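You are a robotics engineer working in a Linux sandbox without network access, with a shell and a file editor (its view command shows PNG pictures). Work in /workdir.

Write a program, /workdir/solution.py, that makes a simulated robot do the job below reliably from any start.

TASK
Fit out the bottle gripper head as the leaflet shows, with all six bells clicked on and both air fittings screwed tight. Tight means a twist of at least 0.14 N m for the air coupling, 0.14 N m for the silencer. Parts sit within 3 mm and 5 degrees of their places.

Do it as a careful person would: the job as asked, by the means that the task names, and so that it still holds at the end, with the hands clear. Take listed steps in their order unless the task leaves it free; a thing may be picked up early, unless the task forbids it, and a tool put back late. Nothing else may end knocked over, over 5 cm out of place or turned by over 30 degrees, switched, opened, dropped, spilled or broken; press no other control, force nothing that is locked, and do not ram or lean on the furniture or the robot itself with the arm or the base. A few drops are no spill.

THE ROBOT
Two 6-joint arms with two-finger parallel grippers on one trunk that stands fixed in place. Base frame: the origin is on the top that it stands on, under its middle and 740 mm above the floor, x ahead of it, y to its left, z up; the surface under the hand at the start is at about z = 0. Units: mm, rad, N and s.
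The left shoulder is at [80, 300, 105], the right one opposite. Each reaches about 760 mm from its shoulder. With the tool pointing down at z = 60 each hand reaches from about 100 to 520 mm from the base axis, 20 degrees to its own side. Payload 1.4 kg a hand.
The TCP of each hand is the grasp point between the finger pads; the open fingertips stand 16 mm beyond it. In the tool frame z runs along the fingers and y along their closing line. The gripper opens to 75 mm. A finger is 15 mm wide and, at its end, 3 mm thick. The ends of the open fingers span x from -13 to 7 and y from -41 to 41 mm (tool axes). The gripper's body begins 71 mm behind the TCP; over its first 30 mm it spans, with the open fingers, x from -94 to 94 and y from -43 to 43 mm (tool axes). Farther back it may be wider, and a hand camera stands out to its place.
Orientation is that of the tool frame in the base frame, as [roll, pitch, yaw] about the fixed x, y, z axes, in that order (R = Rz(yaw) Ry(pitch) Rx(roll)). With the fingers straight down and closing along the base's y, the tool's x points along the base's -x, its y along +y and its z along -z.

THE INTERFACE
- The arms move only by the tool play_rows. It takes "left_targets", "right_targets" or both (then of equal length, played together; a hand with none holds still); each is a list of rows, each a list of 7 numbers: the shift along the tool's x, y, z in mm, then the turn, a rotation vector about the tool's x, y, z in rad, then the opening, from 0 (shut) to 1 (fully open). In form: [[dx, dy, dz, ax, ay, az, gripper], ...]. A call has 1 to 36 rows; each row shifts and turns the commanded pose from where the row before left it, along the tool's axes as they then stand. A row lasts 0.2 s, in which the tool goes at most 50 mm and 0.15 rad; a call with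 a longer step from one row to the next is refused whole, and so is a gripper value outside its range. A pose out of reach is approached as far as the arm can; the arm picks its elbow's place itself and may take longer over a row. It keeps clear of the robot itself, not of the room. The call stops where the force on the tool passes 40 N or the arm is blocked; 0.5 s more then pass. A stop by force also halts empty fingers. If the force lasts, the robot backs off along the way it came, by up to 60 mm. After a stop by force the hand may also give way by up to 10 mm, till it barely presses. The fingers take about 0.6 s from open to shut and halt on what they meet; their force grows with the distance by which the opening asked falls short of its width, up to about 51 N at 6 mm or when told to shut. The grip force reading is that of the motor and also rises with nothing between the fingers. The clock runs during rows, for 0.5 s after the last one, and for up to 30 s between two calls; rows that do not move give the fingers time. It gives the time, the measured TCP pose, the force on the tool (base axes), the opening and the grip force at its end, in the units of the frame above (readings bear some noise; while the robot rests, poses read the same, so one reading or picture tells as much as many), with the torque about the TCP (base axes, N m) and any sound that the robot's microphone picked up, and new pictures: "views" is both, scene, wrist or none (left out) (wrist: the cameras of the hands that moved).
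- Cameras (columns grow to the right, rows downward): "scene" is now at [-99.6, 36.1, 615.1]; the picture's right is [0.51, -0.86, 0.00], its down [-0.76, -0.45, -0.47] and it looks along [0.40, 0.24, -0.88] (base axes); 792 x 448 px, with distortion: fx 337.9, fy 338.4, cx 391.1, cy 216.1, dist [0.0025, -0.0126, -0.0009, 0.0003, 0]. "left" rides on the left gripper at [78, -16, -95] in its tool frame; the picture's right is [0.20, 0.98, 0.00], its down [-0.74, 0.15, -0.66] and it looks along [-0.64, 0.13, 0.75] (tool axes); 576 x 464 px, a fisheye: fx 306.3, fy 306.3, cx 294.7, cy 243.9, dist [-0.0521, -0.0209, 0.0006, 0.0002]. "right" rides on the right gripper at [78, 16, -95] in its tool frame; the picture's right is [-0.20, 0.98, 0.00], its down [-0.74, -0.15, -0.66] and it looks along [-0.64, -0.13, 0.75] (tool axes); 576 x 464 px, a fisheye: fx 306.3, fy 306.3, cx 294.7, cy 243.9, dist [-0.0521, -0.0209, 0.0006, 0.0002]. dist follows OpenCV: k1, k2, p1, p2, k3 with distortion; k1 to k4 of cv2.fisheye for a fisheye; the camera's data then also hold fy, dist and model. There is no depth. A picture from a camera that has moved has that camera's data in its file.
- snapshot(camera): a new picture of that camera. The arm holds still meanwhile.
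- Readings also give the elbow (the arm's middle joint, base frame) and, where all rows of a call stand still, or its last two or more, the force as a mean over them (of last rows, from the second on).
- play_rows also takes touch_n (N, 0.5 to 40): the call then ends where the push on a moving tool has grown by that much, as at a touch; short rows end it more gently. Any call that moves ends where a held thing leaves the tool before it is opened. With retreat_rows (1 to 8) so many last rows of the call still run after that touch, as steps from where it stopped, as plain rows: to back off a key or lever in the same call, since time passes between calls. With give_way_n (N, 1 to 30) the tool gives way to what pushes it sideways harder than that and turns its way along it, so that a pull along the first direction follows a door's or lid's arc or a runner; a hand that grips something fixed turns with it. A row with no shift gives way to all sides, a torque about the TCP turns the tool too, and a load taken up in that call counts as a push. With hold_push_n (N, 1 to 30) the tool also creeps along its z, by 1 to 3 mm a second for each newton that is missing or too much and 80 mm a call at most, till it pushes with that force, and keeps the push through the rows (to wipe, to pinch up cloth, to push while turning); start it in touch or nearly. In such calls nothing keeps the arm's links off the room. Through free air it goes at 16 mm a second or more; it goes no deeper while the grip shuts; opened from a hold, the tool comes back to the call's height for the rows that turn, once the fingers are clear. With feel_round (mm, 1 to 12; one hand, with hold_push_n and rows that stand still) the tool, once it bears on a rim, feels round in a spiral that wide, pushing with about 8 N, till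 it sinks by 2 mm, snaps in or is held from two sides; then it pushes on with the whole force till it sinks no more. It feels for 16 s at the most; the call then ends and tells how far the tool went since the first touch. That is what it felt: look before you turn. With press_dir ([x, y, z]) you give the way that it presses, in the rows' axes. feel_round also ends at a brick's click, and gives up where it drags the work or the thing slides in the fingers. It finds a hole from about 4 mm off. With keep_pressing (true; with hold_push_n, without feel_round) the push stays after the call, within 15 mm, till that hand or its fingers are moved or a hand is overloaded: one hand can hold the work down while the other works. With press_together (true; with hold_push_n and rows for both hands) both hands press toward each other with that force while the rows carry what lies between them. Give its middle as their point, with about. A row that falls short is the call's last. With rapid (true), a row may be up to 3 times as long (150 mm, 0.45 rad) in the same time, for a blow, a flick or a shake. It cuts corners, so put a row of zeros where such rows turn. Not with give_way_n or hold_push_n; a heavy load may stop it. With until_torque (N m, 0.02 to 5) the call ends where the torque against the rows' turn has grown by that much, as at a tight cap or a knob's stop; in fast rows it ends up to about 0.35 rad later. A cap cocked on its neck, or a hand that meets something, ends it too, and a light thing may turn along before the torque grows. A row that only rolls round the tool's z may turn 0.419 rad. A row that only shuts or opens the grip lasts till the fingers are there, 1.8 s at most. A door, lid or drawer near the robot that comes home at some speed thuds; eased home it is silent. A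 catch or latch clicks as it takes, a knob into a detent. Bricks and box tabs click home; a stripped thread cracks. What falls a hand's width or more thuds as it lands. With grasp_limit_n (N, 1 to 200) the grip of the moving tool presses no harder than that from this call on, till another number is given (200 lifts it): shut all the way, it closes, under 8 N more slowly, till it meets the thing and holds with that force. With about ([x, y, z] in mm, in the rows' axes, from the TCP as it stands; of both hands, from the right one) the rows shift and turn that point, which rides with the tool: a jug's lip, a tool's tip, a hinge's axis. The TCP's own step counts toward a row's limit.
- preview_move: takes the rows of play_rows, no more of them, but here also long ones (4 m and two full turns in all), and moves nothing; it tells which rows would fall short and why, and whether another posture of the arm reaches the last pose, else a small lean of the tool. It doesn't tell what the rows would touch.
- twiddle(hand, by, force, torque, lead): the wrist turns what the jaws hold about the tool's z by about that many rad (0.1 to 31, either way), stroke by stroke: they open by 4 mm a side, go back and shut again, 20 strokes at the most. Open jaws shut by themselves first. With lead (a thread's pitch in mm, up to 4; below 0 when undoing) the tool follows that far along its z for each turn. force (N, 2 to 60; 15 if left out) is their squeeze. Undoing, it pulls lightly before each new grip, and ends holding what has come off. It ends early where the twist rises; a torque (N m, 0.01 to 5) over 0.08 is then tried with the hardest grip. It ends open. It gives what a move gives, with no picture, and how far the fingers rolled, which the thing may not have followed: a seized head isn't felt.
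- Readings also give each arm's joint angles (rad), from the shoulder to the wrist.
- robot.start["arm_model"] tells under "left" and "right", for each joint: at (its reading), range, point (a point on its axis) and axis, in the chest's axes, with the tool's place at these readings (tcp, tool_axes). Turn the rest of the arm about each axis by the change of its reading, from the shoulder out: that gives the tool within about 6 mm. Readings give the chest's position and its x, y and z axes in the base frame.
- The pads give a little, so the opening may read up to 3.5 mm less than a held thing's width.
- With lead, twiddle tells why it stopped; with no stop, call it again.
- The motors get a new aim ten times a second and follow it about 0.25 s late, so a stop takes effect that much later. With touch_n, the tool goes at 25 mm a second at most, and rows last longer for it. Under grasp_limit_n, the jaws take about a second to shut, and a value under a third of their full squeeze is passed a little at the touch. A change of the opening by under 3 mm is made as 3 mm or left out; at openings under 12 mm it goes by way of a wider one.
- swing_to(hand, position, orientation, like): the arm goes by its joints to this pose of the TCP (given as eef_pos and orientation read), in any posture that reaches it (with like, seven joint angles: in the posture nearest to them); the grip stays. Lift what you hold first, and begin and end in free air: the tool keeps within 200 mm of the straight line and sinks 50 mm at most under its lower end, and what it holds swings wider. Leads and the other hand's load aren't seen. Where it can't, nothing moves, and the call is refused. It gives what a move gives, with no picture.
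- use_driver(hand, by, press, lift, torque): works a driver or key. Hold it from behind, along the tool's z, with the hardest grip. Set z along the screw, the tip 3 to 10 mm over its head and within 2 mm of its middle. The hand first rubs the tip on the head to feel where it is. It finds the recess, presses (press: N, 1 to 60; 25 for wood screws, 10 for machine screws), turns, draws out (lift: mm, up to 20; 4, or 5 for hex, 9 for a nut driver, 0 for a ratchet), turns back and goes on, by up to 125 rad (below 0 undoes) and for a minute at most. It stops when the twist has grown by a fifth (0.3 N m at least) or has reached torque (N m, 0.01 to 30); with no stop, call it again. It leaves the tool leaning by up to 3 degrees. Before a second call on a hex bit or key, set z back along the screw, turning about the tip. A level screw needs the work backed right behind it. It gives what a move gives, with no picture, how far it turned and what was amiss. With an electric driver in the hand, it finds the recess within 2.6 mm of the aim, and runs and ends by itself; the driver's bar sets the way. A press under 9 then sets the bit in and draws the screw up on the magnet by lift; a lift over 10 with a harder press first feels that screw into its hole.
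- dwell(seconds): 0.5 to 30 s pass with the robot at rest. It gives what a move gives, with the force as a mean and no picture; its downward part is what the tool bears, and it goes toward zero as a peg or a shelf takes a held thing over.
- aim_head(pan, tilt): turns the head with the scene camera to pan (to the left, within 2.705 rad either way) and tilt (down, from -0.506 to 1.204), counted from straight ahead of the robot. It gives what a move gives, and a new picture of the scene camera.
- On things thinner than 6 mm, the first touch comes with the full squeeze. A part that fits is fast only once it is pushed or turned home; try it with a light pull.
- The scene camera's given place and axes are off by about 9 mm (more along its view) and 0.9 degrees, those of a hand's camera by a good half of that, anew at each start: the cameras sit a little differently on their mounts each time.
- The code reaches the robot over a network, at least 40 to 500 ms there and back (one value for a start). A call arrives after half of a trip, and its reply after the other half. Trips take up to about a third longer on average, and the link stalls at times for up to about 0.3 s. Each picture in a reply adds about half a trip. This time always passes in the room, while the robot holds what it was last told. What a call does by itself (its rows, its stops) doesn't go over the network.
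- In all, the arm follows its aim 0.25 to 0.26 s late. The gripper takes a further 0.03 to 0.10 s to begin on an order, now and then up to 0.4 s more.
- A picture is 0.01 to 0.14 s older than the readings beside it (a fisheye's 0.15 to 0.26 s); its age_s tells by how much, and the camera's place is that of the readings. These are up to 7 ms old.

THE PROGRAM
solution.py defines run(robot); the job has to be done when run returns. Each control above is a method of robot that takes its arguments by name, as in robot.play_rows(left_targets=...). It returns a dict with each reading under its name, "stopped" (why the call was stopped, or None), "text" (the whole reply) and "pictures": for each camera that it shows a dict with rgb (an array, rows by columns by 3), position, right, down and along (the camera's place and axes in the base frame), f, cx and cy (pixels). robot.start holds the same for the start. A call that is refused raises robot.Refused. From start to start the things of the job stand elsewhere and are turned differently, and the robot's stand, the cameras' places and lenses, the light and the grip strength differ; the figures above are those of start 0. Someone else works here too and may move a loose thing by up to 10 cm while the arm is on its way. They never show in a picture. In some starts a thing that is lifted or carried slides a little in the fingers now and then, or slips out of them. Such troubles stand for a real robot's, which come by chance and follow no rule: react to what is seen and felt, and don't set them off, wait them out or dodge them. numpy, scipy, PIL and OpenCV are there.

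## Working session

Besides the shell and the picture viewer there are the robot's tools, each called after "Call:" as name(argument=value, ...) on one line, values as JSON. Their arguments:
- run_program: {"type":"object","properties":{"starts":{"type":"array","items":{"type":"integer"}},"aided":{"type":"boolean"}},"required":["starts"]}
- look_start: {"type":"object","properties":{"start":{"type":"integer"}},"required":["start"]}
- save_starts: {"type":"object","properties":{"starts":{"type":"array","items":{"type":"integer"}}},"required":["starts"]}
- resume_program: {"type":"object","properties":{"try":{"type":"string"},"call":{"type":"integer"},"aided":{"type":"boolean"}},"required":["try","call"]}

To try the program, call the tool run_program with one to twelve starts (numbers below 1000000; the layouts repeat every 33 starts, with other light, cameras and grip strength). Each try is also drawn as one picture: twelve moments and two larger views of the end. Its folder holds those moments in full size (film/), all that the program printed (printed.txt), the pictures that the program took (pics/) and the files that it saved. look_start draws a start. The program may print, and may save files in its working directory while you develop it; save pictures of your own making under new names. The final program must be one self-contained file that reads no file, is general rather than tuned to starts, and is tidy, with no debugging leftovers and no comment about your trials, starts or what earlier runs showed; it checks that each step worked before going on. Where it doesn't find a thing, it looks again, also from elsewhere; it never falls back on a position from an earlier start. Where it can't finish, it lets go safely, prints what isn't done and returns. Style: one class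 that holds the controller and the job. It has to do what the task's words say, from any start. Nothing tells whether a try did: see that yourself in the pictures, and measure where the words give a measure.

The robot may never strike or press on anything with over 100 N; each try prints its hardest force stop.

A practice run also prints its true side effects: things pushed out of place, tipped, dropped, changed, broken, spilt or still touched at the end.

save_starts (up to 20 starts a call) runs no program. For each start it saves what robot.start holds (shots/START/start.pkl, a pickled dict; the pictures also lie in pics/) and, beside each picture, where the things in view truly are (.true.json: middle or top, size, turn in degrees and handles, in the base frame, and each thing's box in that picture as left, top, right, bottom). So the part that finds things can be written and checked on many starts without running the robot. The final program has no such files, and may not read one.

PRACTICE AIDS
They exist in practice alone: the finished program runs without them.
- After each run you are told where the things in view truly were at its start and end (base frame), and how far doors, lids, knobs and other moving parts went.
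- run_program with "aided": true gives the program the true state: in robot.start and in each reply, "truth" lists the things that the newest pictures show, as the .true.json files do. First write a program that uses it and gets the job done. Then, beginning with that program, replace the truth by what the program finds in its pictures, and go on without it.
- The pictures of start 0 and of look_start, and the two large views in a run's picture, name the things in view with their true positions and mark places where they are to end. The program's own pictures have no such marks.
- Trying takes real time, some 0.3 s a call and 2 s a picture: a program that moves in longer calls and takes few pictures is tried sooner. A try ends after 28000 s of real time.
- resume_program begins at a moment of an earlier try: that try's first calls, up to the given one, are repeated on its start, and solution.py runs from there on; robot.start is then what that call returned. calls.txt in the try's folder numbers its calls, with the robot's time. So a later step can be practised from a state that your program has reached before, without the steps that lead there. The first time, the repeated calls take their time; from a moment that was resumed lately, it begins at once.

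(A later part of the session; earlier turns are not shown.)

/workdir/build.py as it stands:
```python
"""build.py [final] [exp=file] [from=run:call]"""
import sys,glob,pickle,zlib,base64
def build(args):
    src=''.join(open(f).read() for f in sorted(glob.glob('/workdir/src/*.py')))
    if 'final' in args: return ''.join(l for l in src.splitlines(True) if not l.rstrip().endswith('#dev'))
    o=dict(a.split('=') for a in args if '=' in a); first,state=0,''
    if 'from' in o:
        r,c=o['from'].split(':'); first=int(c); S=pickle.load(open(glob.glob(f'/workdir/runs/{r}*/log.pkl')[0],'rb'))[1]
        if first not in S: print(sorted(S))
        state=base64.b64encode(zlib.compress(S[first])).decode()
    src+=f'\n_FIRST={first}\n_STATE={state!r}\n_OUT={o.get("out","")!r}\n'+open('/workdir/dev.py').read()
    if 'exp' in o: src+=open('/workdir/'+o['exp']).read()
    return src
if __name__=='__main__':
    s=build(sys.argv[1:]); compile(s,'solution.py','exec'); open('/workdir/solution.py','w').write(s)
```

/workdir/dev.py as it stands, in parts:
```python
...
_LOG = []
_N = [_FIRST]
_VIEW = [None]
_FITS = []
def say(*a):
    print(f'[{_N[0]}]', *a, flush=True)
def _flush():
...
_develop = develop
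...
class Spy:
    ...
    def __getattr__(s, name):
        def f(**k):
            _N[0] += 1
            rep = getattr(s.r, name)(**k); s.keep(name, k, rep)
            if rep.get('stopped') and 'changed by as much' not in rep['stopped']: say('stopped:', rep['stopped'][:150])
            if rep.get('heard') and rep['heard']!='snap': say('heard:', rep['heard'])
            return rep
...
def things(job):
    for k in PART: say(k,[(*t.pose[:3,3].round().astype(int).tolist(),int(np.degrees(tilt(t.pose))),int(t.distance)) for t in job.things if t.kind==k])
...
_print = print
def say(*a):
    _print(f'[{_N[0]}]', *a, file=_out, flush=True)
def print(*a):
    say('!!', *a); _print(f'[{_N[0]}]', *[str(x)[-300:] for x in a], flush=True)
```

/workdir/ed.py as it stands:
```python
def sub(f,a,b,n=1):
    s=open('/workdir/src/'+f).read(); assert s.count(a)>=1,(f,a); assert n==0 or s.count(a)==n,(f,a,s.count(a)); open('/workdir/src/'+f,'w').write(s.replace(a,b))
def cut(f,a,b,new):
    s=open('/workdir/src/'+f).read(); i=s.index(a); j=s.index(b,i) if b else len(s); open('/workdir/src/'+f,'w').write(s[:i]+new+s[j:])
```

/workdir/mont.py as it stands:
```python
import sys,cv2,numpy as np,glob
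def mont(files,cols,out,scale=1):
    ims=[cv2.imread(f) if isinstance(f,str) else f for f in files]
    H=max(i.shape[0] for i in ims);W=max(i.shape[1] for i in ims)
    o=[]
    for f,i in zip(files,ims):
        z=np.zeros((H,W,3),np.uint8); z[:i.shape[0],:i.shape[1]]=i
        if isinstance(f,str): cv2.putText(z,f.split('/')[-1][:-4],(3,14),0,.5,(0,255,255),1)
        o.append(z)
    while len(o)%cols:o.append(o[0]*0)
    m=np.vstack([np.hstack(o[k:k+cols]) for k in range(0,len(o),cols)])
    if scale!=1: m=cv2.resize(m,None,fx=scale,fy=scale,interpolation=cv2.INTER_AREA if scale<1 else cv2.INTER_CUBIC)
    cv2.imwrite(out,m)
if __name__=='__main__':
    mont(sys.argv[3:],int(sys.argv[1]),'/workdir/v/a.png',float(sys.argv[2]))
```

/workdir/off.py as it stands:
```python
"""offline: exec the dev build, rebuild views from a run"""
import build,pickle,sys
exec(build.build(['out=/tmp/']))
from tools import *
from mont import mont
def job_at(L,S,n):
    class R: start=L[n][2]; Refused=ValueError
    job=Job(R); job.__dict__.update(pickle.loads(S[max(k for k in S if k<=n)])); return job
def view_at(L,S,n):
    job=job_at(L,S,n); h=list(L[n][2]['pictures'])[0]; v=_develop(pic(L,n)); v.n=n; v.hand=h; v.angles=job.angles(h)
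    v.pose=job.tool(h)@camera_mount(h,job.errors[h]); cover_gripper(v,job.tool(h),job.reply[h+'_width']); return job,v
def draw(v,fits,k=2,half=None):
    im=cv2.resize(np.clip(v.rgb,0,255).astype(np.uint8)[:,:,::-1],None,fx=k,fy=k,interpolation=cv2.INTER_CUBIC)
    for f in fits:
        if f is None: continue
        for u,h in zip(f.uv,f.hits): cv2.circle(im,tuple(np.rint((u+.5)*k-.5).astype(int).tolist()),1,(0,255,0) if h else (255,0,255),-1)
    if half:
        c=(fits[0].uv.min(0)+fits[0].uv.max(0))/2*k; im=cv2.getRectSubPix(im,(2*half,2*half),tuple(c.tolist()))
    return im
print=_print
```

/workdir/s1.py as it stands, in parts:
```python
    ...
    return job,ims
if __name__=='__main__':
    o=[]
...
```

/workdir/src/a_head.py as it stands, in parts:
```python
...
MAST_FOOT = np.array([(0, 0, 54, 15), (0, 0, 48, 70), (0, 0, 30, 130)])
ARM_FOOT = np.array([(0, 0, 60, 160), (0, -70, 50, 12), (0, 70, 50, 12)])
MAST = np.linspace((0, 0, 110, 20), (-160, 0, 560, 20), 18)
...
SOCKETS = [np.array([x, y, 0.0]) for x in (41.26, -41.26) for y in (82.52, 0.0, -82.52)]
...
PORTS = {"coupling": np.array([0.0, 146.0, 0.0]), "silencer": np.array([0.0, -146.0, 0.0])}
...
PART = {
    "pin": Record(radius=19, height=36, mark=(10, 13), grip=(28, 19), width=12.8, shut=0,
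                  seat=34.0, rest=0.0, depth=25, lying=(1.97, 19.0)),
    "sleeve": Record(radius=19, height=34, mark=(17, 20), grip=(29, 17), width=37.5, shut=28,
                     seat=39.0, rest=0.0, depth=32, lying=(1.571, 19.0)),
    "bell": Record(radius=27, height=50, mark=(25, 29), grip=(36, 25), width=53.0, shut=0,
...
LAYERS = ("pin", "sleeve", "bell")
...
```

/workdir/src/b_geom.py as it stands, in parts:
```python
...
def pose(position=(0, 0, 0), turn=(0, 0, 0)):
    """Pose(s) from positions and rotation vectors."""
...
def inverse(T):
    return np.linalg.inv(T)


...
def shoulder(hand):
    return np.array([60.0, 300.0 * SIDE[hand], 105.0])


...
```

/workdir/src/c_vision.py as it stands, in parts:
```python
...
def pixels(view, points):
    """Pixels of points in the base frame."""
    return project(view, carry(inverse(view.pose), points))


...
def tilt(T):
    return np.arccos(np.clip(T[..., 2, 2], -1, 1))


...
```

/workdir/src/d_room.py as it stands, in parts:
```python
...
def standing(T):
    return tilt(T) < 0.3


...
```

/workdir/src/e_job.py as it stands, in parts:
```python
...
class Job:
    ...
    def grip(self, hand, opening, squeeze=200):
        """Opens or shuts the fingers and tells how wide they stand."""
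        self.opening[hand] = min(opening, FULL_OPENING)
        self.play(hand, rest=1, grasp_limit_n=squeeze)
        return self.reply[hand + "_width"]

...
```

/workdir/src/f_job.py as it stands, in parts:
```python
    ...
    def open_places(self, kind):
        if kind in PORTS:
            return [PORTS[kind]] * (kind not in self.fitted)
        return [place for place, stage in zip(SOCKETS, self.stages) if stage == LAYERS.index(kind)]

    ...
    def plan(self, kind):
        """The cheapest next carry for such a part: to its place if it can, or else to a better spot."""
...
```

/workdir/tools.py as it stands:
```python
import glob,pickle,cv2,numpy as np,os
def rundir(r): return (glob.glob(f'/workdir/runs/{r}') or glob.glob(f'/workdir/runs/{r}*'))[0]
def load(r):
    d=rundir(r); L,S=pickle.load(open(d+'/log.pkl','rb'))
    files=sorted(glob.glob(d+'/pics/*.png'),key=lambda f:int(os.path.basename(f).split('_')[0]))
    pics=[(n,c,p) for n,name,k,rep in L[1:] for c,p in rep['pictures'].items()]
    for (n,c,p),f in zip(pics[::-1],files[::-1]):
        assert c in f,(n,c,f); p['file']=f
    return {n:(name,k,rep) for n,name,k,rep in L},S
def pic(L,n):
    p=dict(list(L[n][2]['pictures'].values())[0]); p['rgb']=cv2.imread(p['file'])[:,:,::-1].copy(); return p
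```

Call:
run_program(starts=[1,2,7,12,19,21,22,27,28,29,31,32])

```text
start 1: the program ran to its end; ended at 68 s after 20 calls; force stops 0; side effects: none; picture: runs/015_start1/film.png
truly, at the start (base frame, mm): centring pin middle [556.0, -590.0, 18.0], turned 35.0 degrees; rubber sleeve middle [380.0, -454.0, 17.0], turned 28.0 degrees; centring pin middle [291.0, -453.0, 18.0], turned 137.0 degrees; rubber sleeve middle [471.0, -615.0, 17.0], turned -130.0 degrees; centring pin middle [219.0, -745.0, 18.0], turned -55.0 degrees; rubber sleeve middle [38.0, -501.0, 17.0], turned -117.0 degrees; centring pin middle [399.0, -317.0, 18.0], turned 161.0 degrees; rubber sleeve middle [63.0, -594.0, 17.0], turned -27.0 degrees; centring pin middle [438.0, -525.0, 18.0], turned -66.0 degrees; rubber sleeve middle [285.0, -538.0, 17.0], turned -135.0 degrees; centring pin middle [434.0, -712.0, 18.0], turned -4.0 degrees; rubber sleeve middle [168.0, -280.0, 17.0], turned 64.0 degrees; guide bell middle [601.0, -28.0, 25.0], turned -31.0 degrees; guide bell middle [251.0, 180.0, 25.0], turned 89.0 degrees; guide bell middle [158.0, -60.0, 25.0], turned -93.0 degrees; guide bell middle [420.0, -223.0, 25.0], turned -88.0 degrees
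truly, at the end (base frame, mm): centring pin middle [556.0, -590.0, 18.0], turned 35.0 degrees; rubber sleeve middle [380.0, -454.0, 17.0], turned 28.0 degrees; centring pin middle [291.0, -453.0, 18.0], turned 137.0 degrees; rubber sleeve middle [471.0, -615.0, 17.0], turned -130.0 degrees; centring pin middle [219.0, -745.0, 18.0], turned -55.0 degrees; rubber sleeve middle [38.0, -501.0, 17.0], turned -117.0 degrees; centring pin middle [399.0, -317.0, 18.0], turned 161.0 degrees; rubber sleeve middle [63.0, -594.0, 17.0], turned -27.0 degrees; centring pin middle [438.0, -525.0, 18.0], turned -66.0 degrees; rubber sleeve middle [285.0, -538.0, 17.0], turned -135.0 degrees; centring pin middle [434.0, -712.0, 18.0], turned -4.0 degrees; rubber sleeve middle [168.0, -280.0, 17.0], turned 64.0 degrees; guide bell middle [601.0, -28.0, 25.0], turned -31.0 degrees; guide bell middle [251.0, 180.0, 25.0], turned 89.0 degrees; guide bell middle [158.0, -60.0, 25.0], turned -93.0 degrees; guide bell middle [420.0, -223.0, 25.0], turned -88.0 degrees
[20] [ 302. -246.] 0 {} 67.6

start 2: the program ran to its end; ended at 65 s after 20 calls; force stops 0; side effects: none; picture: runs/015_start2/film.png
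truly, at the start (base frame, mm): centring pin middle [139.0, 236.0, 18.0], turned -26.0 degrees; rubber sleeve middle [211.0, 300.0, 17.0], turned 108.0 degrees; centring pin middle [614.0, -23.0, 18.0], turned -163.0 degrees; rubber sleeve middle [414.0, 198.0, 17.0], turned 172.0 degrees; centring pin middle [565.0, -90.0, 18.0], turned -170.0 degrees; rubber sleeve middle [80.0, -96.0, 17.0], turned -129.0 degrees; centring pin middle [416.0, -35.0, 18.0], turned 72.0 degrees; rubber sleeve middle [520.0, -9.0, 17.0], turned -37.0 degrees; centring pin middle [396.0, -182.0, 18.0], turned -9.0 degrees; rubber sleeve middle [230.0, -69.0, 17.0], turned -124.0 degrees; centring pin middle [89.0, 2.0, 18.0], turned 35.0 degrees; rubber sleeve middle [312.0, -47.0, 17.0], turned 62.0 degrees; guide bell middle [309.0, 504.0, 25.0], turned 14.0 degrees; guide bell middle [411.0, 473.0, 25.0], turned -102.0 degrees; guide bell middle [547.0, 556.0, 25.0], turned 144.0 degrees; guide bell middle [152.0, 636.0, 25.0], turned 20.0 degrees
truly, at the end (base frame, mm): centring pin middle [139.0, 236.0, 18.0], turned -26.0 degrees; rubber sleeve middle [211.0, 300.0, 17.0], turned 108.0 degrees; centring pin middle [614.0, -23.0, 18.0], turned -163.0 degrees; rubber sleeve middle [414.0, 198.0, 17.0], turned 172.0 degrees; centring pin middle [565.0, -90.0, 18.0], turned -170.0 degrees; rubber sleeve middle [80.0, -96.0, 17.0], turned -129.0 degrees; centring pin middle [416.0, -35.0, 18.0], turned 72.0 degrees; rubber sleeve middle [520.0, -9.0, 17.0], turned -37.0 degrees; centring pin middle [396.0, -182.0, 18.0], turned -9.0 degrees; rubber sleeve middle [230.0, -69.0, 17.0], turned -124.0 degrees; centring pin middle [89.0, 2.0, 18.0], turned 35.0 degrees; rubber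 sleeve middle [312.0, -47.0, 17.0], turned 62.0 degrees; guide bell middle [309.0, 504.0, 25.0], turned 14.0 degrees; guide bell middle [411.0, 473.0, 25.0], turned -102.0 degrees; guide bell middle [547.0, 556.0, 25.0], turned 144.0 degrees; guide bell middle [152.0, 636.0, 25.0], turned 20.0 degrees
[20] [307. 246.] 0 {} 65.3

start 7: the program ran to its end; ended at 13 s after 5 calls; force stops 0; side effects: none; picture: runs/015_start7/film.png
truly, at the start (base frame, mm): centring pin middle [680.0, -212.0, 18.0], turned 25.0 degrees; rubber sleeve middle [786.0, -412.0, 17.0], turned 66.0 degrees; centring pin middle [366.0, -328.0, 18.0], turned 107.0 degrees; rubber sleeve middle [532.0, -377.0, 17.0], turned -119.0 degrees; centring pin middle [283.0, -402.0, 18.0], turned 178.0 degrees; rubber sleeve middle [486.0, -490.0, 17.0], turned -32.0 degrees; centring pin middle [393.0, -494.0, 18.0], turned 112.0 degrees; rubber sleeve middle [626.0, -410.0, 17.0], turned 38.0 degrees; centring pin middle [452.0, -49.0, 18.0], turned 116.0 degrees; rubber sleeve middle [593.0, -101.0, 17.0], turned 136.0 degrees; centring pin middle [727.0, -151.0, 18.0], turned -163.0 degrees; rubber sleeve middle [585.0, -321.0, 17.0], turned 139.0 degrees; guide bell middle [129.0, -25.0, 25.0], turned -28.0 degrees; guide bell middle [270.0, 26.0, 25.0], turned -122.0 degrees; guide bell middle [47.0, 153.0, 25.0], turned -156.0 degrees; guide bell middle [-82.0, -52.0, 25.0], turned -73.0 degrees
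truly, at the end (base frame, mm): centring pin middle [680.0, -212.0, 18.0], turned 25.0 degrees; rubber sleeve middle [786.0, -412.0, 17.0], turned 66.0 degrees; centring pin middle [366.0, -328.0, 18.0], turned 107.0 degrees; rubber sleeve middle [532.0, -377.0, 17.0], turned -119.0 degrees; centring pin middle [283.0, -402.0, 18.0], turned 178.0 degrees; rubber sleeve middle [486.0, -490.0, 17.0], turned -32.0 degrees; centring pin middle [393.0, -494.0, 18.0], turned 112.0 degrees; rubber sleeve middle [626.0, -410.0, 17.0], turned 38.0 degrees; centring pin middle [452.0, -49.0, 18.0], turned 116.0 degrees; rubber sleeve middle [593.0, -101.0, 17.0], turned 136.0 degrees; centring pin middle [727.0, -151.0, 18.0], turned -163.0 degrees; rubber sleeve middle [585.0, -321.0, 17.0], turned 139.0 degrees; guide bell middle [129.0, -25.0, 25.0], turned -28.0 degrees; guide bell middle [270.0, 26.0, 25.0], turned -122.0 degrees; guide bell middle [47.0, 153.0, 25.0], turned -156.0 degrees; guide bell middle [-82.0, -52.0, 25.0], turned -73.0 degrees
[5] [ 388. -182.] 45 {} 13.2

start 12: the program ran to its end; ended at 68 s after 20 calls; force stops 0; side effects: none; picture: runs/015_start12/film.png
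truly, at the start (base frame, mm): centring pin middle [236.0, -328.0, 18.0], turned -178.0 degrees; rubber sleeve middle [139.0, -448.0, 17.0], turned -136.0 degrees; centring pin middle [333.0, -618.0, 18.0], turned 158.0 degrees; rubber sleeve middle [419.0, -380.0, 17.0], turned -178.0 degrees; centring pin middle [254.0, -668.0, 18.0], turned -81.0 degrees; rubber sleeve middle [175.0, -324.0, 17.0], turned 9.0 degrees; centring pin middle [308.0, -355.0, 18.0], turned -62.0 degrees; rubber sleeve middle [365.0, -485.0, 17.0], turned -172.0 degrees; centring pin middle [421.0, -548.0, 18.0], turned 161.0 degrees; rubber sleeve middle [438.0, -628.0, 17.0], turned -39.0 degrees; centring pin middle [495.0, -376.0, 18.0], turned 141.0 degrees; rubber sleeve middle [521.0, -464.0, 17.0], turned -161.0 degrees; guide bell middle [198.0, -111.0, 25.0], turned -52.0 degrees; guide bell middle [378.0, 387.0, 25.0], turned 152.0 degrees; guide bell middle [179.0, 221.0, 25.0], turned -155.0 degrees; guide bell middle [475.0, 190.0, 25.0], turned 47.0 degrees
truly, at the end (base frame, mm): centring pin middle [236.0, -328.0, 18.0], turned -178.0 degrees; rubber sleeve middle [139.0, -448.0, 17.0], turned -136.0 degrees; centring pin middle [333.0, -618.0, 18.0], turned 158.0 degrees; rubber sleeve middle [419.0, -380.0, 17.0], turned -178.0 degrees; centring pin middle [254.0, -668.0, 18.0], turned -81.0 degrees; rubber sleeve middle [175.0, -324.0, 17.0], turned 9.0 degrees; centring pin middle [308.0, -355.0, 18.0], turned -62.0 degrees; rubber sleeve middle [365.0, -485.0, 17.0], turned -172.0 degrees; centring pin middle [421.0, -548.0, 18.0], turned 161.0 degrees; rubber sleeve middle [438.0, -628.0, 17.0], turned -39.0 degrees; centring pin middle [495.0, -376.0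, 18.0], turned 141.0 degrees; rubber sleeve middle [521.0, -464.0, 17.0], turned -161.0 degrees; guide bell middle [198.0, -111.0, 25.0], turned -52.0 degrees; guide bell middle [378.0, 387.0, 25.0], turned 152.0 degrees; guide bell middle [179.0, 221.0, 25.0], turned -155.0 degrees; guide bell middle [475.0, 190.0, 25.0], turned 47.0 degrees
[20] [ 308. -153.] 0 {} 68.0

start 19: the program ran to its end; ended at 71 s after 24 calls; force stops 0; side effects: none; picture: runs/015_start19/film.png
truly, at the start (base frame, mm): centring pin middle [361.0, -44.0, 18.0], turned 129.0 degrees; rubber sleeve middle [454.0, -102.0, 17.0], turned -180.0 degrees; centring pin middle [548.0, -150.0, 18.0], turned -24.0 degrees; rubber sleeve middle [399.0, 82.0, 17.0], turned 121.0 degrees; centring pin middle [209.0, -109.0, 18.0], turned 16.0 degrees; rubber sleeve middle [246.0, -207.0, 17.0], turned -126.0 degrees; centring pin middle [435.0, -226.0, 18.0], turned -163.0 degrees; rubber sleeve middle [131.0, 195.0, 17.0], turned 105.0 degrees; centring pin middle [429.0, 188.0, 18.0], turned -154.0 degrees; rubber sleeve middle [156.0, 264.0, 17.0], turned 51.0 degrees; centring pin middle [310.0, 73.0, 18.0], turned -18.0 degrees; rubber sleeve middle [641.0, -5.0, 17.0], turned 176.0 degrees; guide bell middle [51.0, 523.0, 25.0], turned 90.0 degrees; guide bell middle [142.0, 422.0, 25.0], turned 19.0 degrees; guide bell middle [300.0, 701.0, 25.0], turned 62.0 degrees; guide bell middle [418.0, 277.0, 25.0], turned 53.0 degrees
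truly, at the end (base frame, mm): centring pin middle [361.0, -44.0, 18.0], turned 129.0 degrees; rubber sleeve middle [454.0, -102.0, 17.0], turned -180.0 degrees; centring pin middle [548.0, -150.0, 18.0], turned -24.0 degrees; rubber sleeve middle [399.0, 82.0, 17.0], turned 121.0 degrees; centring pin middle [209.0, -109.0, 18.0], turned 16.0 degrees; rubber sleeve middle [246.0, -207.0, 17.0], turned -126.0 degrees; centring pin middle [435.0, -226.0, 18.0], turned -163.0 degrees; rubber sleeve middle [131.0, 195.0, 17.0], turned 105.0 degrees; centring pin middle [429.0, 188.0, 18.0], turned -154.0 degrees; rubber sleeve middle [156.0, 264.0, 17.0], turned 51.0 degrees; centring pin middle [310.0, 73.0, 18.0], turned -18.0 degrees; rubber sleeve middle [641.0, -5.0, 17.0], turned 176.0 degrees; guide bell middle [51.0, 523.0, 25.0], turned 90.0 degrees; guide bell middle [300.0, 701.0, 25.0], turned 62.0 degrees; guide bell middle [418.0, 277.0, 25.0], turned 53.0 degrees; guide bell middle [499.0, 761.0, 25.0], turned -160.0 degrees
[24] [300. 254.] 0 {} 70.8

start 21: the program ran to its end; ended at 19 s after 6 calls; force stops 0; side effects: none; picture: runs/015_start21/film.png
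truly, at the start (base frame, mm): centring pin middle [527.0, -97.0, 18.0], turned 135.0 degrees; rubber sleeve middle [339.0, -495.0, 17.0], turned 140.0 degrees; centring pin middle [648.0, -239.0, 18.0], turned -15.0 degrees; rubber sleeve middle [737.0, -424.0, 17.0], turned -26.0 degrees; centring pin middle [691.0, -352.0, 18.0], turned 8.0 degrees; rubber sleeve middle [610.0, -326.0, 17.0], turned 8.0 degrees; centring pin middle [408.0, -76.0, 18.0], turned 87.0 degrees; rubber sleeve middle [385.0, -388.0, 17.0], turned -58.0 degrees; centring pin middle [489.0, -304.0, 18.0], turned -162.0 degrees; rubber sleeve middle [542.0, -205.0, 17.0], turned -114.0 degrees; centring pin middle [585.0, -544.0, 18.0], turned -166.0 degrees; rubber sleeve middle [518.0, -480.0, 17.0], turned -111.0 degrees; guide bell middle [124.0, 148.0, 25.0], turned -124.0 degrees; guide bell middle [369.0, 5.0, 25.0], turned 106.0 degrees; guide bell middle [-118.0, 86.0, 25.0], turned 78.0 degrees; guide bell middle [-39.0, 200.0, 25.0], turned 1.0 degrees
truly, at the end (base frame, mm): centring pin middle [527.0, -97.0, 18.0], turned 135.0 degrees; centring pin middle [648.0, -239.0, 18.0], turned -15.0 degrees; rubber sleeve middle [737.0, -424.0, 17.0], turned -26.0 degrees; centring pin middle [691.0, -352.0, 18.0], turned 8.0 degrees; rubber sleeve middle [610.0, -326.0, 17.0], turned 8.0 degrees; centring pin middle [408.0, -76.0, 18.0], turned 87.0 degrees; rubber sleeve middle [542.0, -205.0, 17.0], turned -114.0 degrees; guide bell middle [124.0, 148.0, 25.0], turned -124.0 degrees; guide bell middle [369.0, 5.0, 25.0], turned 106.0 degrees; guide bell middle [-118.0, 86.0, 25.0], turned 78.0 degrees; guide bell middle [-39.0, 200.0, 25.0], turned 1.0 degrees; guide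 bell middle [286.0, 87.0, 25.0], turned 77.0 degrees; guide bell middle [132.0, 48.0, 25.0], turned -135.0 degrees; silencer middle [228.0, 152.0, 14.0], turned -168.0 degrees
[6] [ 312. -168.] 44 {} 19.0

start 22: the program ran to its end; ended at 68 s after 21 calls; force stops 0; side effects: none; picture: runs/015_start22/film.png
truly, at the start (base frame, mm): centring pin middle [401.0, -406.0, 18.0], turned -5.0 degrees; rubber sleeve middle [544.0, -261.0, 17.0], turned -1.0 degrees; centring pin middle [760.0, -168.0, 18.0], turned 9.0 degrees; rubber sleeve middle [334.0, -313.0, 17.0], turned 127.0 degrees; centring pin middle [649.0, -272.0, 18.0], turned 113.0 degrees; rubber sleeve middle [707.0, -437.0, 17.0], turned 148.0 degrees; centring pin middle [552.0, -121.0, 18.0], turned 78.0 degrees; rubber sleeve middle [505.0, -469.0, 17.0], turned 38.0 degrees; centring pin middle [696.0, -63.0, 18.0], turned 127.0 degrees; rubber sleeve middle [767.0, -269.0, 17.0], turned 12.0 degrees; centring pin middle [478.0, -212.0, 18.0], turned 30.0 degrees; rubber sleeve middle [725.0, -335.0, 17.0], turned -1.0 degrees; guide bell middle [277.0, -215.0, 25.0], turned 171.0 degrees; guide bell middle [259.0, 301.0, 25.0], turned -60.0 degrees; guide bell middle [463.0, -36.0, 25.0], turned -78.0 degrees; guide bell middle [108.0, 165.0, 25.0], turned 14.0 degrees
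truly, at the end (base frame, mm): centring pin middle [401.0, -406.0, 18.0], turned -5.0 degrees; rubber sleeve middle [544.0, -261.0, 17.0], turned -1.0 degrees; centring pin middle [760.0, -168.0, 18.0], turned 9.0 degrees; rubber sleeve middle [334.0, -313.0, 17.0], turned 127.0 degrees; centring pin middle [649.0, -272.0, 18.0], turned 113.0 degrees; rubber sleeve middle [707.0, -437.0, 17.0], turned 148.0 degrees; centring pin middle [552.0, -121.0, 18.0], turned 78.0 degrees; rubber sleeve middle [505.0, -469.0, 17.0], turned 38.0 degrees; centring pin middle [696.0, -63.0, 18.0], turned 127.0 degrees; rubber sleeve middle [767.0, -269.0, 17.0], turned 12.0 degrees; centring pin middle [478.0, -212.0, 18.0], turned 30.0 degrees; rubber sleeve middle [725.0, -335.0, 17.0], turned -1.0 degrees; guide bell middle [277.0, -215.0, 25.0], turned 171.0 degrees; guide bell middle [259.0, 301.0, 25.0], turned -60.0 degrees; guide bell middle [-117.0, 18.0, 25.0], turned -53.0 degrees; guide bell middle [463.0, -36.0, 25.0], turned -78.0 degrees
[21] [ 332. -109.] 44 {} 67.8

start 27: the program ran to its end; ended at 68 s after 22 calls; force stops 0; side effects: none; picture: runs/015_start27/film.png
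truly, at the start (base frame, mm): centring pin middle [219.0, -262.0, 18.0], turned -26.0 degrees; rubber sleeve middle [317.0, -501.0, 17.0], turned 42.0 degrees; centring pin middle [589.0, -583.0, 18.0], turned 51.0 degrees; rubber sleeve middle [233.0, -656.0, 17.0], turned 50.0 degrees; centring pin middle [473.0, -178.0, 18.0], turned -102.0 degrees; rubber sleeve middle [164.0, -487.0, 17.0], turned 121.0 degrees; centring pin middle [575.0, -511.0, 18.0], turned -51.0 degrees; rubber sleeve middle [231.0, -400.0, 17.0], turned 121.0 degrees; rubber sleeve middle [462.0, -400.0, 17.0], turned -55.0 degrees; centring pin middle [367.0, -386.0, 18.0], turned 158.0 degrees; rubber sleeve middle [479.0, -492.0, 17.0], turned 39.0 degrees; guide bell middle [593.0, 193.0, 25.0], turned 52.0 degrees; guide bell middle [415.0, 132.0, 25.0], turned -156.0 degrees; guide bell middle [417.0, -17.0, 25.0], turned 7.0 degrees; guide bell middle [90.0, 73.0, 25.0], turned -40.0 degrees; guide bell middle [219.0, 334.0, 25.0], turned -161.0 degrees
truly, at the end (base frame, mm): centring pin middle [219.0, -262.0, 18.0], turned -26.0 degrees; rubber sleeve middle [317.0, -501.0, 17.0], turned 42.0 degrees; centring pin middle [589.0, -583.0, 18.0], turned 51.0 degrees; rubber sleeve middle [233.0, -656.0, 17.0], turned 50.0 degrees; centring pin middle [473.0, -178.0, 18.0], turned -102.0 degrees; rubber sleeve middle [164.0, -487.0, 17.0], turned 121.0 degrees; centring pin middle [575.0, -511.0, 18.0], turned -51.0 degrees; rubber sleeve middle [231.0, -400.0, 17.0], turned 121.0 degrees; centring pin middle [346.0, -675.0, 18.0], turned 13.0 degrees; rubber sleeve middle [462.0, -400.0, 17.0], turned -55.0 degrees; centring pin middle [367.0, -386.0, 18.0], turned 158.0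 degrees; rubber sleeve middle [479.0, -492.0, 17.0], turned 39.0 degrees; guide bell middle [593.0, 193.0, 25.0], turned 52.0 degrees; guide bell middle [415.0, 132.0, 25.0], turned -156.0 degrees; guide bell middle [417.0, -17.0, 25.0], turned 7.0 degrees; guide bell middle [90.0, 73.0, 25.0], turned -40.0 degrees
[22] [ 308. -194.] 0 {} 67.8

start 28: the program ran to its end; ended at 65 s after 20 calls; force stops 0; side effects: none; picture: runs/015_start28/film.png
truly, at the start (base frame, mm): centring pin middle [450.0, 115.0, 18.0], turned -127.0 degrees; rubber sleeve middle [427.0, -203.0, 17.0], turned -15.0 degrees; centring pin middle [346.0, -235.0, 18.0], turned -90.0 degrees; rubber sleeve middle [643.0, -153.0, 17.0], turned 62.0 degrees; centring pin middle [415.0, -289.0, 18.0], turned -170.0 degrees; rubber sleeve middle [433.0, -6.0, 17.0], turned 102.0 degrees; centring pin middle [454.0, -117.0, 18.0], turned 68.0 degrees; rubber sleeve middle [149.0, 107.0, 17.0], turned 12.0 degrees; centring pin middle [308.0, -60.0, 18.0], turned 151.0 degrees; rubber sleeve middle [567.0, -171.0, 17.0], turned -27.0 degrees; centring pin middle [219.0, -248.0, 18.0], turned -29.0 degrees; rubber sleeve middle [178.0, -74.0, 17.0], turned 39.0 degrees; guide bell middle [393.0, 612.0, 25.0], turned -78.0 degrees; guide bell middle [274.0, 362.0, 25.0], turned -89.0 degrees; guide bell middle [466.0, 314.0, 25.0], turned 120.0 degrees; guide bell middle [157.0, 341.0, 25.0], turned -7.0 degrees
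truly, at the end (base frame, mm): centring pin middle [450.0, 115.0, 18.0], turned -127.0 degrees; rubber sleeve middle [427.0, -203.0, 17.0], turned -15.0 degrees; centring pin middle [346.0, -235.0, 18.0], turned -90.0 degrees; rubber sleeve middle [643.0, -153.0, 17.0], turned 62.0 degrees; centring pin middle [415.0, -289.0, 18.0], turned -170.0 degrees; rubber sleeve middle [433.0, -6.0, 17.0], turned 102.0 degrees; centring pin middle [454.0, -117.0, 18.0], turned 68.0 degrees; rubber sleeve middle [149.0, 107.0, 17.0], turned 12.0 degrees; centring pin middle [308.0, -60.0, 18.0], turned 151.0 degrees; rubber sleeve middle [567.0, -171.0, 17.0], turned -27.0 degrees; centring pin middle [219.0, -248.0, 18.0], turned -29.0 degrees; rubber sleeve middle [178.0, -74.0, 17.0], turned 39.0 degrees; guide bell middle [393.0, 612.0, 25.0], turned -78.0 degrees; guide bell middle [274.0, 362.0, 25.0], turned -89.0 degrees; guide bell middle [466.0, 314.0, 25.0], turned 120.0 degrees; guide bell middle [157.0, 341.0, 25.0], turned -7.0 degrees
[20] [302. 134.] 0 {} 64.7

start 29: the program ran to its end; ended at 68 s after 20 calls; force stops 0; side effects: none; picture: runs/015_start29/film.png
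truly, at the start (base frame, mm): rubber sleeve middle [424.0, -99.0, 17.0], turned -76.0 degrees; centring pin middle [165.0, -320.0, 18.0], turned -138.0 degrees; rubber sleeve middle [403.0, -588.0, 17.0], turned -114.0 degrees; centring pin middle [-3.0, -524.0, 18.0], turned 78.0 degrees; rubber sleeve middle [272.0, -394.0, 17.0], turned -110.0 degrees; centring pin middle [438.0, -367.0, 18.0], turned 1.0 degrees; rubber sleeve middle [369.0, -191.0, 17.0], turned -116.0 degrees; centring pin middle [369.0, -472.0, 18.0], turned -70.0 degrees; rubber sleeve middle [213.0, -488.0, 17.0], turned 129.0 degrees; centring pin middle [375.0, -375.0, 18.0], turned 116.0 degrees; rubber sleeve middle [204.0, -608.0, 17.0], turned -98.0 degrees; guide bell middle [85.0, -118.0, 25.0], turned -24.0 degrees; guide bell middle [351.0, 294.0, 25.0], turned -42.0 degrees; guide bell middle [136.0, 45.0, 25.0], turned -142.0 degrees; guide bell middle [544.0, 179.0, 25.0], turned -70.0 degrees; guide bell middle [245.0, 237.0, 25.0], turned 100.0 degrees
truly, at the end (base frame, mm): centring pin middle [188.0, -397.0, 18.0], turned 68.0 degrees; rubber sleeve middle [424.0, -99.0, 17.0], turned -76.0 degrees; centring pin middle [165.0, -320.0, 18.0], turned -138.0 degrees; rubber sleeve middle [403.0, -588.0, 17.0], turned -114.0 degrees; centring pin middle [-3.0, -524.0, 18.0], turned 78.0 degrees; rubber sleeve middle [272.0, -394.0, 17.0], turned -110.0 degrees; centring pin middle [438.0, -367.0, 18.0], turned 1.0 degrees; rubber sleeve middle [369.0, -191.0, 17.0], turned -116.0 degrees; centring pin middle [369.0, -472.0, 18.0], turned -70.0 degrees; centring pin middle [375.0, -375.0, 18.0], turned 116.0 degrees; rubber sleeve middle [204.0, -608.0, 17.0], turned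 -98.0 degrees; guide bell middle [85.0, -118.0, 25.0], turned -24.0 degrees; guide bell middle [351.0, 294.0, 25.0], turned -42.0 degrees; guide bell middle [136.0, 45.0, 25.0], turned -142.0 degrees; guide bell middle [544.0, 179.0, 25.0], turned -70.0 degrees; guide bell middle [245.0, 237.0, 25.0], turned 100.0 degrees
[20] [ 277. -144.] 0 {} 67.4

start 31: the program ran to its end; ended at 14 s after 5 calls; force stops 0; side effects: none; picture: runs/015_start31/film.png
truly, at the start (base frame, mm): centring pin middle [418.0, -471.0, 18.0], turned -37.0 degrees; rubber sleeve middle [519.0, -530.0, 17.0], turned 79.0 degrees; centring pin middle [247.0, -390.0, 18.0], turned -14.0 degrees; rubber sleeve middle [143.0, -233.0, 17.0], turned -33.0 degrees; centring pin middle [12.0, -499.0, 18.0], turned 85.0 degrees; rubber sleeve middle [325.0, -539.0, 17.0], turned 110.0 degrees; centring pin middle [434.0, -105.0, 18.0], turned -148.0 degrees; rubber sleeve middle [363.0, -397.0, 17.0], turned 43.0 degrees; centring pin middle [381.0, -247.0, 18.0], turned 92.0 degrees; rubber sleeve middle [357.0, -675.0, 17.0], turned -116.0 degrees; centring pin middle [436.0, -405.0, 18.0], turned 76.0 degrees; rubber sleeve middle [590.0, -543.0, 17.0], turned -64.0 degrees; guide bell middle [79.0, -138.0, 25.0], turned -112.0 degrees; guide bell middle [380.0, 63.0, 25.0], turned -86.0 degrees; guide bell middle [221.0, 263.0, 25.0], turned -26.0 degrees; guide bell middle [99.0, 84.0, 25.0], turned 95.0 degrees
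truly, at the end (base frame, mm): centring pin middle [418.0, -471.0, 18.0], turned -37.0 degrees; rubber sleeve middle [519.0, -530.0, 17.0], turned 79.0 degrees; centring pin middle [247.0, -390.0, 18.0], turned -14.0 degrees; rubber sleeve middle [143.0, -233.0, 17.0], turned -33.0 degrees; centring pin middle [12.0, -499.0, 18.0], turned 85.0 degrees; rubber sleeve middle [325.0, -539.0, 17.0], turned 110.0 degrees; centring pin middle [434.0, -105.0, 18.0], turned -148.0 degrees; rubber sleeve middle [363.0, -397.0, 17.0], turned 43.0 degrees; centring pin middle [381.0, -247.0, 18.0], turned 92.0 degrees; rubber sleeve middle [357.0, -675.0, 17.0], turned -116.0 degrees; centring pin middle [436.0, -405.0, 18.0], turned 76.0 degrees; rubber sleeve middle [590.0, -543.0, 17.0], turned -64.0 degrees; guide bell middle [79.0, -138.0, 25.0], turned -112.0 degrees; guide bell middle [380.0, 63.0, 25.0], turned -86.0 degrees; guide bell middle [221.0, 263.0, 25.0], turned -26.0 degrees; guide bell middle [99.0, 84.0, 25.0], turned 95.0 degrees
[5] [ 251. -191.] 0 {} 13.8

start 32: the program ran to its end; ended at 78 s after 20 calls; force stops 0; side effects: none; picture: runs/015_start32/film.png
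truly, at the start (base frame, mm): centring pin middle [249.0, -385.0, 18.0], turned -45.0 degrees; rubber sleeve middle [178.0, -14.0, 17.0], turned 46.0 degrees; centring pin middle [423.0, -107.0, 18.0], turned 4.0 degrees; rubber sleeve middle [446.0, -207.0, 17.0], turned -71.0 degrees; centring pin middle [273.0, -518.0, 18.0], turned 7.0 degrees; rubber sleeve middle [403.0, -305.0, 17.0], turned -111.0 degrees; centring pin middle [630.0, -392.0, 18.0], turned -84.0 degrees; rubber sleeve middle [412.0, -427.0, 17.0], turned -166.0 degrees; centring pin middle [504.0, -412.0, 18.0], turned 95.0 degrees; rubber sleeve middle [185.0, -103.0, 17.0], turned -37.0 degrees; centring pin middle [266.0, -273.0, 18.0], turned 148.0 degrees; rubber sleeve middle [627.0, -330.0, 17.0], turned 23.0 degrees; guide bell middle [461.0, -4.0, 25.0], turned 5.0 degrees; guide bell middle [534.0, 209.0, 25.0], turned -99.0 degrees; guide bell middle [358.0, 236.0, 25.0], turned 171.0 degrees; guide bell middle [149.0, 415.0, 25.0], turned 99.0 degrees
truly, at the end (base frame, mm): rubber sleeve middle [178.0, -14.0, 17.0], turned 46.0 degrees; centring pin middle [423.0, -107.0, 18.0], turned 4.0 degrees; rubber sleeve middle [446.0, -207.0, 17.0], turned -71.0 degrees; rubber sleeve middle [403.0, -305.0, 17.0], turned -111.0 degrees; rubber sleeve middle [185.0, -103.0, 17.0], turned -37.0 degrees; centring pin middle [266.0, -273.0, 18.0], turned 148.0 degrees; guide bell middle [461.0, -4.0, 25.0], turned 5.0 degrees; guide bell middle [534.0, 209.0, 25.0], turned -99.0 degrees; guide bell middle [358.0, 236.0, 25.0], turned 171.0 degrees; guide bell middle [149.0, 415.0, 25.0], turned 99.0 degrees; guide bell middle [431.0, 448.0, 25.0], turned -31.0 degrees; guide bell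 middle [469.0, 126.0, 25.0], turned -106.0 degrees; air coupling middle [638.0, 221.0, 14.0], turned -37.0 degrees; silencer middle [400.0, 348.0, 14.0], turned -150.0 degrees
[20] [303. -55.] 0 {} 77.8
```

```bash
cd /workdir && cat > p1.py <<'E'
import os; os.environ['OMP_NUM_THREADS']=os.environ['OPENBLAS_NUM_THREADS']='1'
exec(open('off.py').read())
import time
def virtual(job,verbose=False):
    out=[]; t=time.time(); n=0; slow=0
    for kind in PART:
        k=0
        while job.open_places(kind):
            t1=time.time(); p=job.plan(kind); slow=max(slow,time.time()-t1); k+=1; n+=1
            if p is None or k>12:
                out.append(f'STUCK {kind} {[t.pose[:3,3].round().tolist() for t in job.things if t.kind==kind]}'); 
                job.things=[t for t in job.things if t.kind!=kind]
                if kind in LAYERS: job.stages=[LAYERS.index(kind)+1]*6
                else: job.fitted.append(kind)
                break
            job.working=p.hand; th=p.thing; job.things=[t for t in job.things if t is not th]
            lean=int(np.degrees(np.arccos(-p.grip[2,2])))
            if p.place is None:
                rest=p.goal@inverse(p.grip)@th.pose
                if tilt(rest)<.7: rest=pose(rest[:3,3]*[1,1,0])
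                job.things.append(Record(kind=th.kind,pose=rest,distance=300,tries=0))
                if verbose or th.kind in LAYERS or p.cost>30: out.append(f'{th.kind[:2]}{p.hand[0]}{th.pose[:2,3].astype(int).tolist()}>{rest[:2,3].astype(int).tolist()}{"" if standing(rest) else "ly"} l{lean} c{p.cost:.0f}')
            else:
                if kind in PORTS: job.fitted.append(kind)
                else: job.stages[[s is p.place for s in SOCKETS].index(True)]+=1
                if verbose or p.cost>12: out.append(f'{kind[:2]}{p.hand[0]}{th.pose[:2,3].astype(int).tolist()} l{lean} c{p.cost:.0f}')
    return n,round(time.time()-t),round(slow,1),'; '.join(out)
if __name__=='__main__':
  for s in sys.argv[1:]:
    L,S=load(f'015_start{s}'); job=job_at(L,S,max(L)); print(s,*virtual(job),flush=True)
E
(python3 p1.py 1 2 7 12 19 21 > /tmp/a.txt 2>&1 &  python3 p1.py 22 27 28 29 31 32 > /tmp/b.txt 2>&1; wait); cat /tmp/a.txt /tmp/b.txt
```

```text
1 24 14 2.9 pir[551, -584]>[217, -606] l38 c6; ber[599, -23]>[242, -631] l46 c11
2 26 19 3.7 pir[562, -92]>[220, -13] l29 c6; pir[611, -26]>[245, 10] l38 c10; sll[211, 295]>[170, -38] l1 c28; sil[171, 433]>[85, 664]ly l9 c59
7 25 15 2.5 pir[674, -217]>[337, -461] l46 c9; pir[720, -156]>[372, -461] l51 c13; slr[782, -416]>[372, -496] l66 c64; STUCK coupling [[124.0, 266.0, 13.0]]; sil[323, 290]>[152, -54]ly l29 c66
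12 25 20 4.8 bel[454, 176]>[424, 185]ly l9 c61; bel[424, 185]>[131, 88] l38 c10
19 28 20 3.1 pir[544, -142]>[241, 18] l20 c4; pil[305, 76]>[288, 568] l0 c36; sll[636, 2]>[241, -31] l46 c9; slr[151, 266]>[291, -31] l55 c18; bel[493, 766]>[63, 642] l46 c9; col[390, 433]>[229, -31]ly l0 c59
21 25 16 2.9 pir[639, -235]>[398, -483] l38 c5; pir[681, -349]>[398, -483] l46 c8; slr[727, -421]>[363, -483] l52 c13
22 32 31 3.8 pir[658, -282]>[346, -459] l38 c6; pir[770, -180]>[363, -477] l60 c42; pir[709, -74]>[363, -477] l52 c17; slr[496, -463]>[394, -494]ly l9 c59; slr[394, -494]>[348, -419] l38 c10; slr[778, -282]>[363, -477] l59 c36; slr[735, -347]>[399, -406] l52 c13; slr[715, -448]>[399, -406] l51 c12; bel[-105, 16]>[104, 38] l46 c11; sil[298, 177]>[-226, 48]ly l0 c59
27 26 18 3.4 pir[586, -577]>[70, -703] l38 c6; pir[221, -256]>[21, -653] l22 c103; bel[225, 339]>[174, 96] l9 c3; sir[431, -161]>[382, -486]ly l0 c59
28 27 15 1.7 slr[561, -187]>[166, -100] l20 c2; slr[636, -169]>[166, -100] l38 c8; bel[154, 325]>[193, 599] l35 c11; col[409, 218]>[106, 675]ly l0 c59; sil[294, 463]>[81, 651]ly l0 c58
29 25 20 5.9 pir[188, -314]>[72, -656] l13 c27; bel[563, 188]>[164, 94] l20 c5; col[126, 172]>[424, 348]ly l9 c59
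31 24 15 2.5 bel[218, 273]>[191, 74] l9 c3; cor[296, 21]>[12, -663]ly l0 c55
32 24 11 1.7 slr[622, -333]>[393, -339] l35 c14; col[615, 228]>[412, 497]ly l38 c66
```

```bash
cd /workdir && cat > s5.py <<'E'
exec(open('off.py').read())
ims=[]
for run,n,h in (('015_start7',5,'left'),('014_start7',6,'left'),('014_start2',9,'right'),('014_start2',10,'left'),('014_start2',8,'left'),('014_start28',9,'right')):
    L,S=load(run); job=job_at(L,S,max(L)); v=_develop(pic(L,n)); v.pose=v.pose@job.head_error
    im=cv2.resize(np.clip(255*(v.rgb/200)**.6,0,255).astype(np.uint8)[:,:,::-1],None,fx=4,fy=4,interpolation=cv2.INTER_CUBIC)
    a=np.linspace(0,2*np.pi,60); x,y,_=shoulder(h)
    def ring(x,y,r,z,c):
        u=pixels(v,np.column_stack([x+r*np.cos(a),y+r*np.sin(a),z+0*a]))*4+1.5
        cv2.polylines(im,[u.astype(np.int32)],True,c,1)
    ring(x,y,40,10,(0,255,0)); ring(x,y,40,65,(0,255,255)); ring(x,y,60,105,(255,255,0))
    c=pixels(v,np.array([[x,y,50.]]))[0]*4
    ims.append(cv2.getRectSubPix(im,(490,490),(float(c[0]),float(c[1]))))
mont(ims,3,'v/a.png')
E
rm v/a.png; python3 s5.py; grep -h -i coupling -A3 shots/7/pics/000_scene.true.json | head -20
```

```text
(no output)
```

View /workdir/v/a.png

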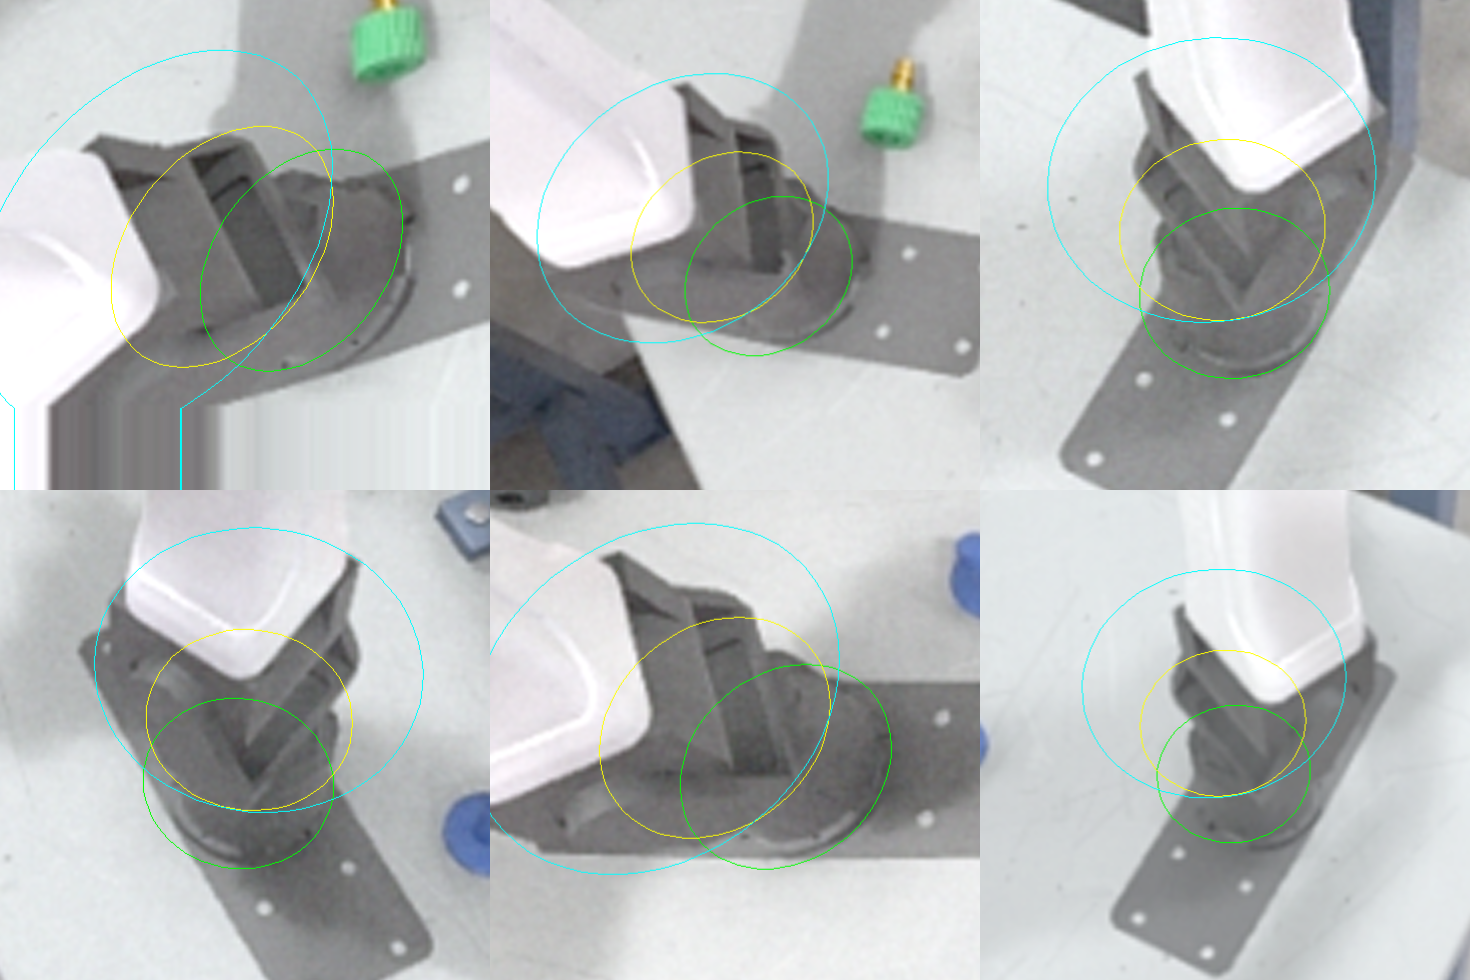

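```bash
cd /workdir && python3 - <<'E'
from ed import *
sub('a_head.py','ARM_FOOT = np.array([(0, 0, 60, 160), (0, -70, 50, 12), (0, 70, 50, 12)])','ARM_FOOT = np.array([(0, 0, 50, 160)] + [(0, y, 40, 9) for y in (-68, -36, 36, 68)])')
s=open('dev.py').read()
s=s.replace("            _N[0] += 1\n","            _N[0] += 1\n            if _LOG[-1][3]['time'] > _CAP or _MISHAPS[0] > _MOST: raise KeyError('cap')\n")
s=s.replace("_FITS = []\n","_FITS = []\n_MISHAPS = [0]\n",1)
s=s.replace("    say('!!', *a); _print(f'[{_N[0]}]', *[str(x)[-300:] for x in a], flush=True)","    say('!!', *a); _MISHAPS[0] += 1\n    if 'again' not in str(a[0]): _print(f'[{_N[0]}]', _MISHAPS[0] - 1, 'mishaps;', *[str(x)[-200:] for x in a], flush=True)")
open('dev.py','w').write(s)
s=open('build.py').read()
s=s.replace("_OUT={o.get(\"out\",\"\")!r}\\n'","_OUT={o.get(\"out\",\"\")!r}\\n_CAP={o.get(\"cap\",3000)}\\n_MOST={o.get(\"most\",25)}\\n'")
open('build.py','w').write(s)
E
python3 build.py cap=1700 most=8 && grep -n "_CAP\|_MOST" solution.py
```

```text
1700:_CAP=1700
1701:_MOST=8
1742:            if _LOG[-1][3]['time'] > _CAP or _MISHAPS[0] > _MOST: raise KeyError('cap')
```

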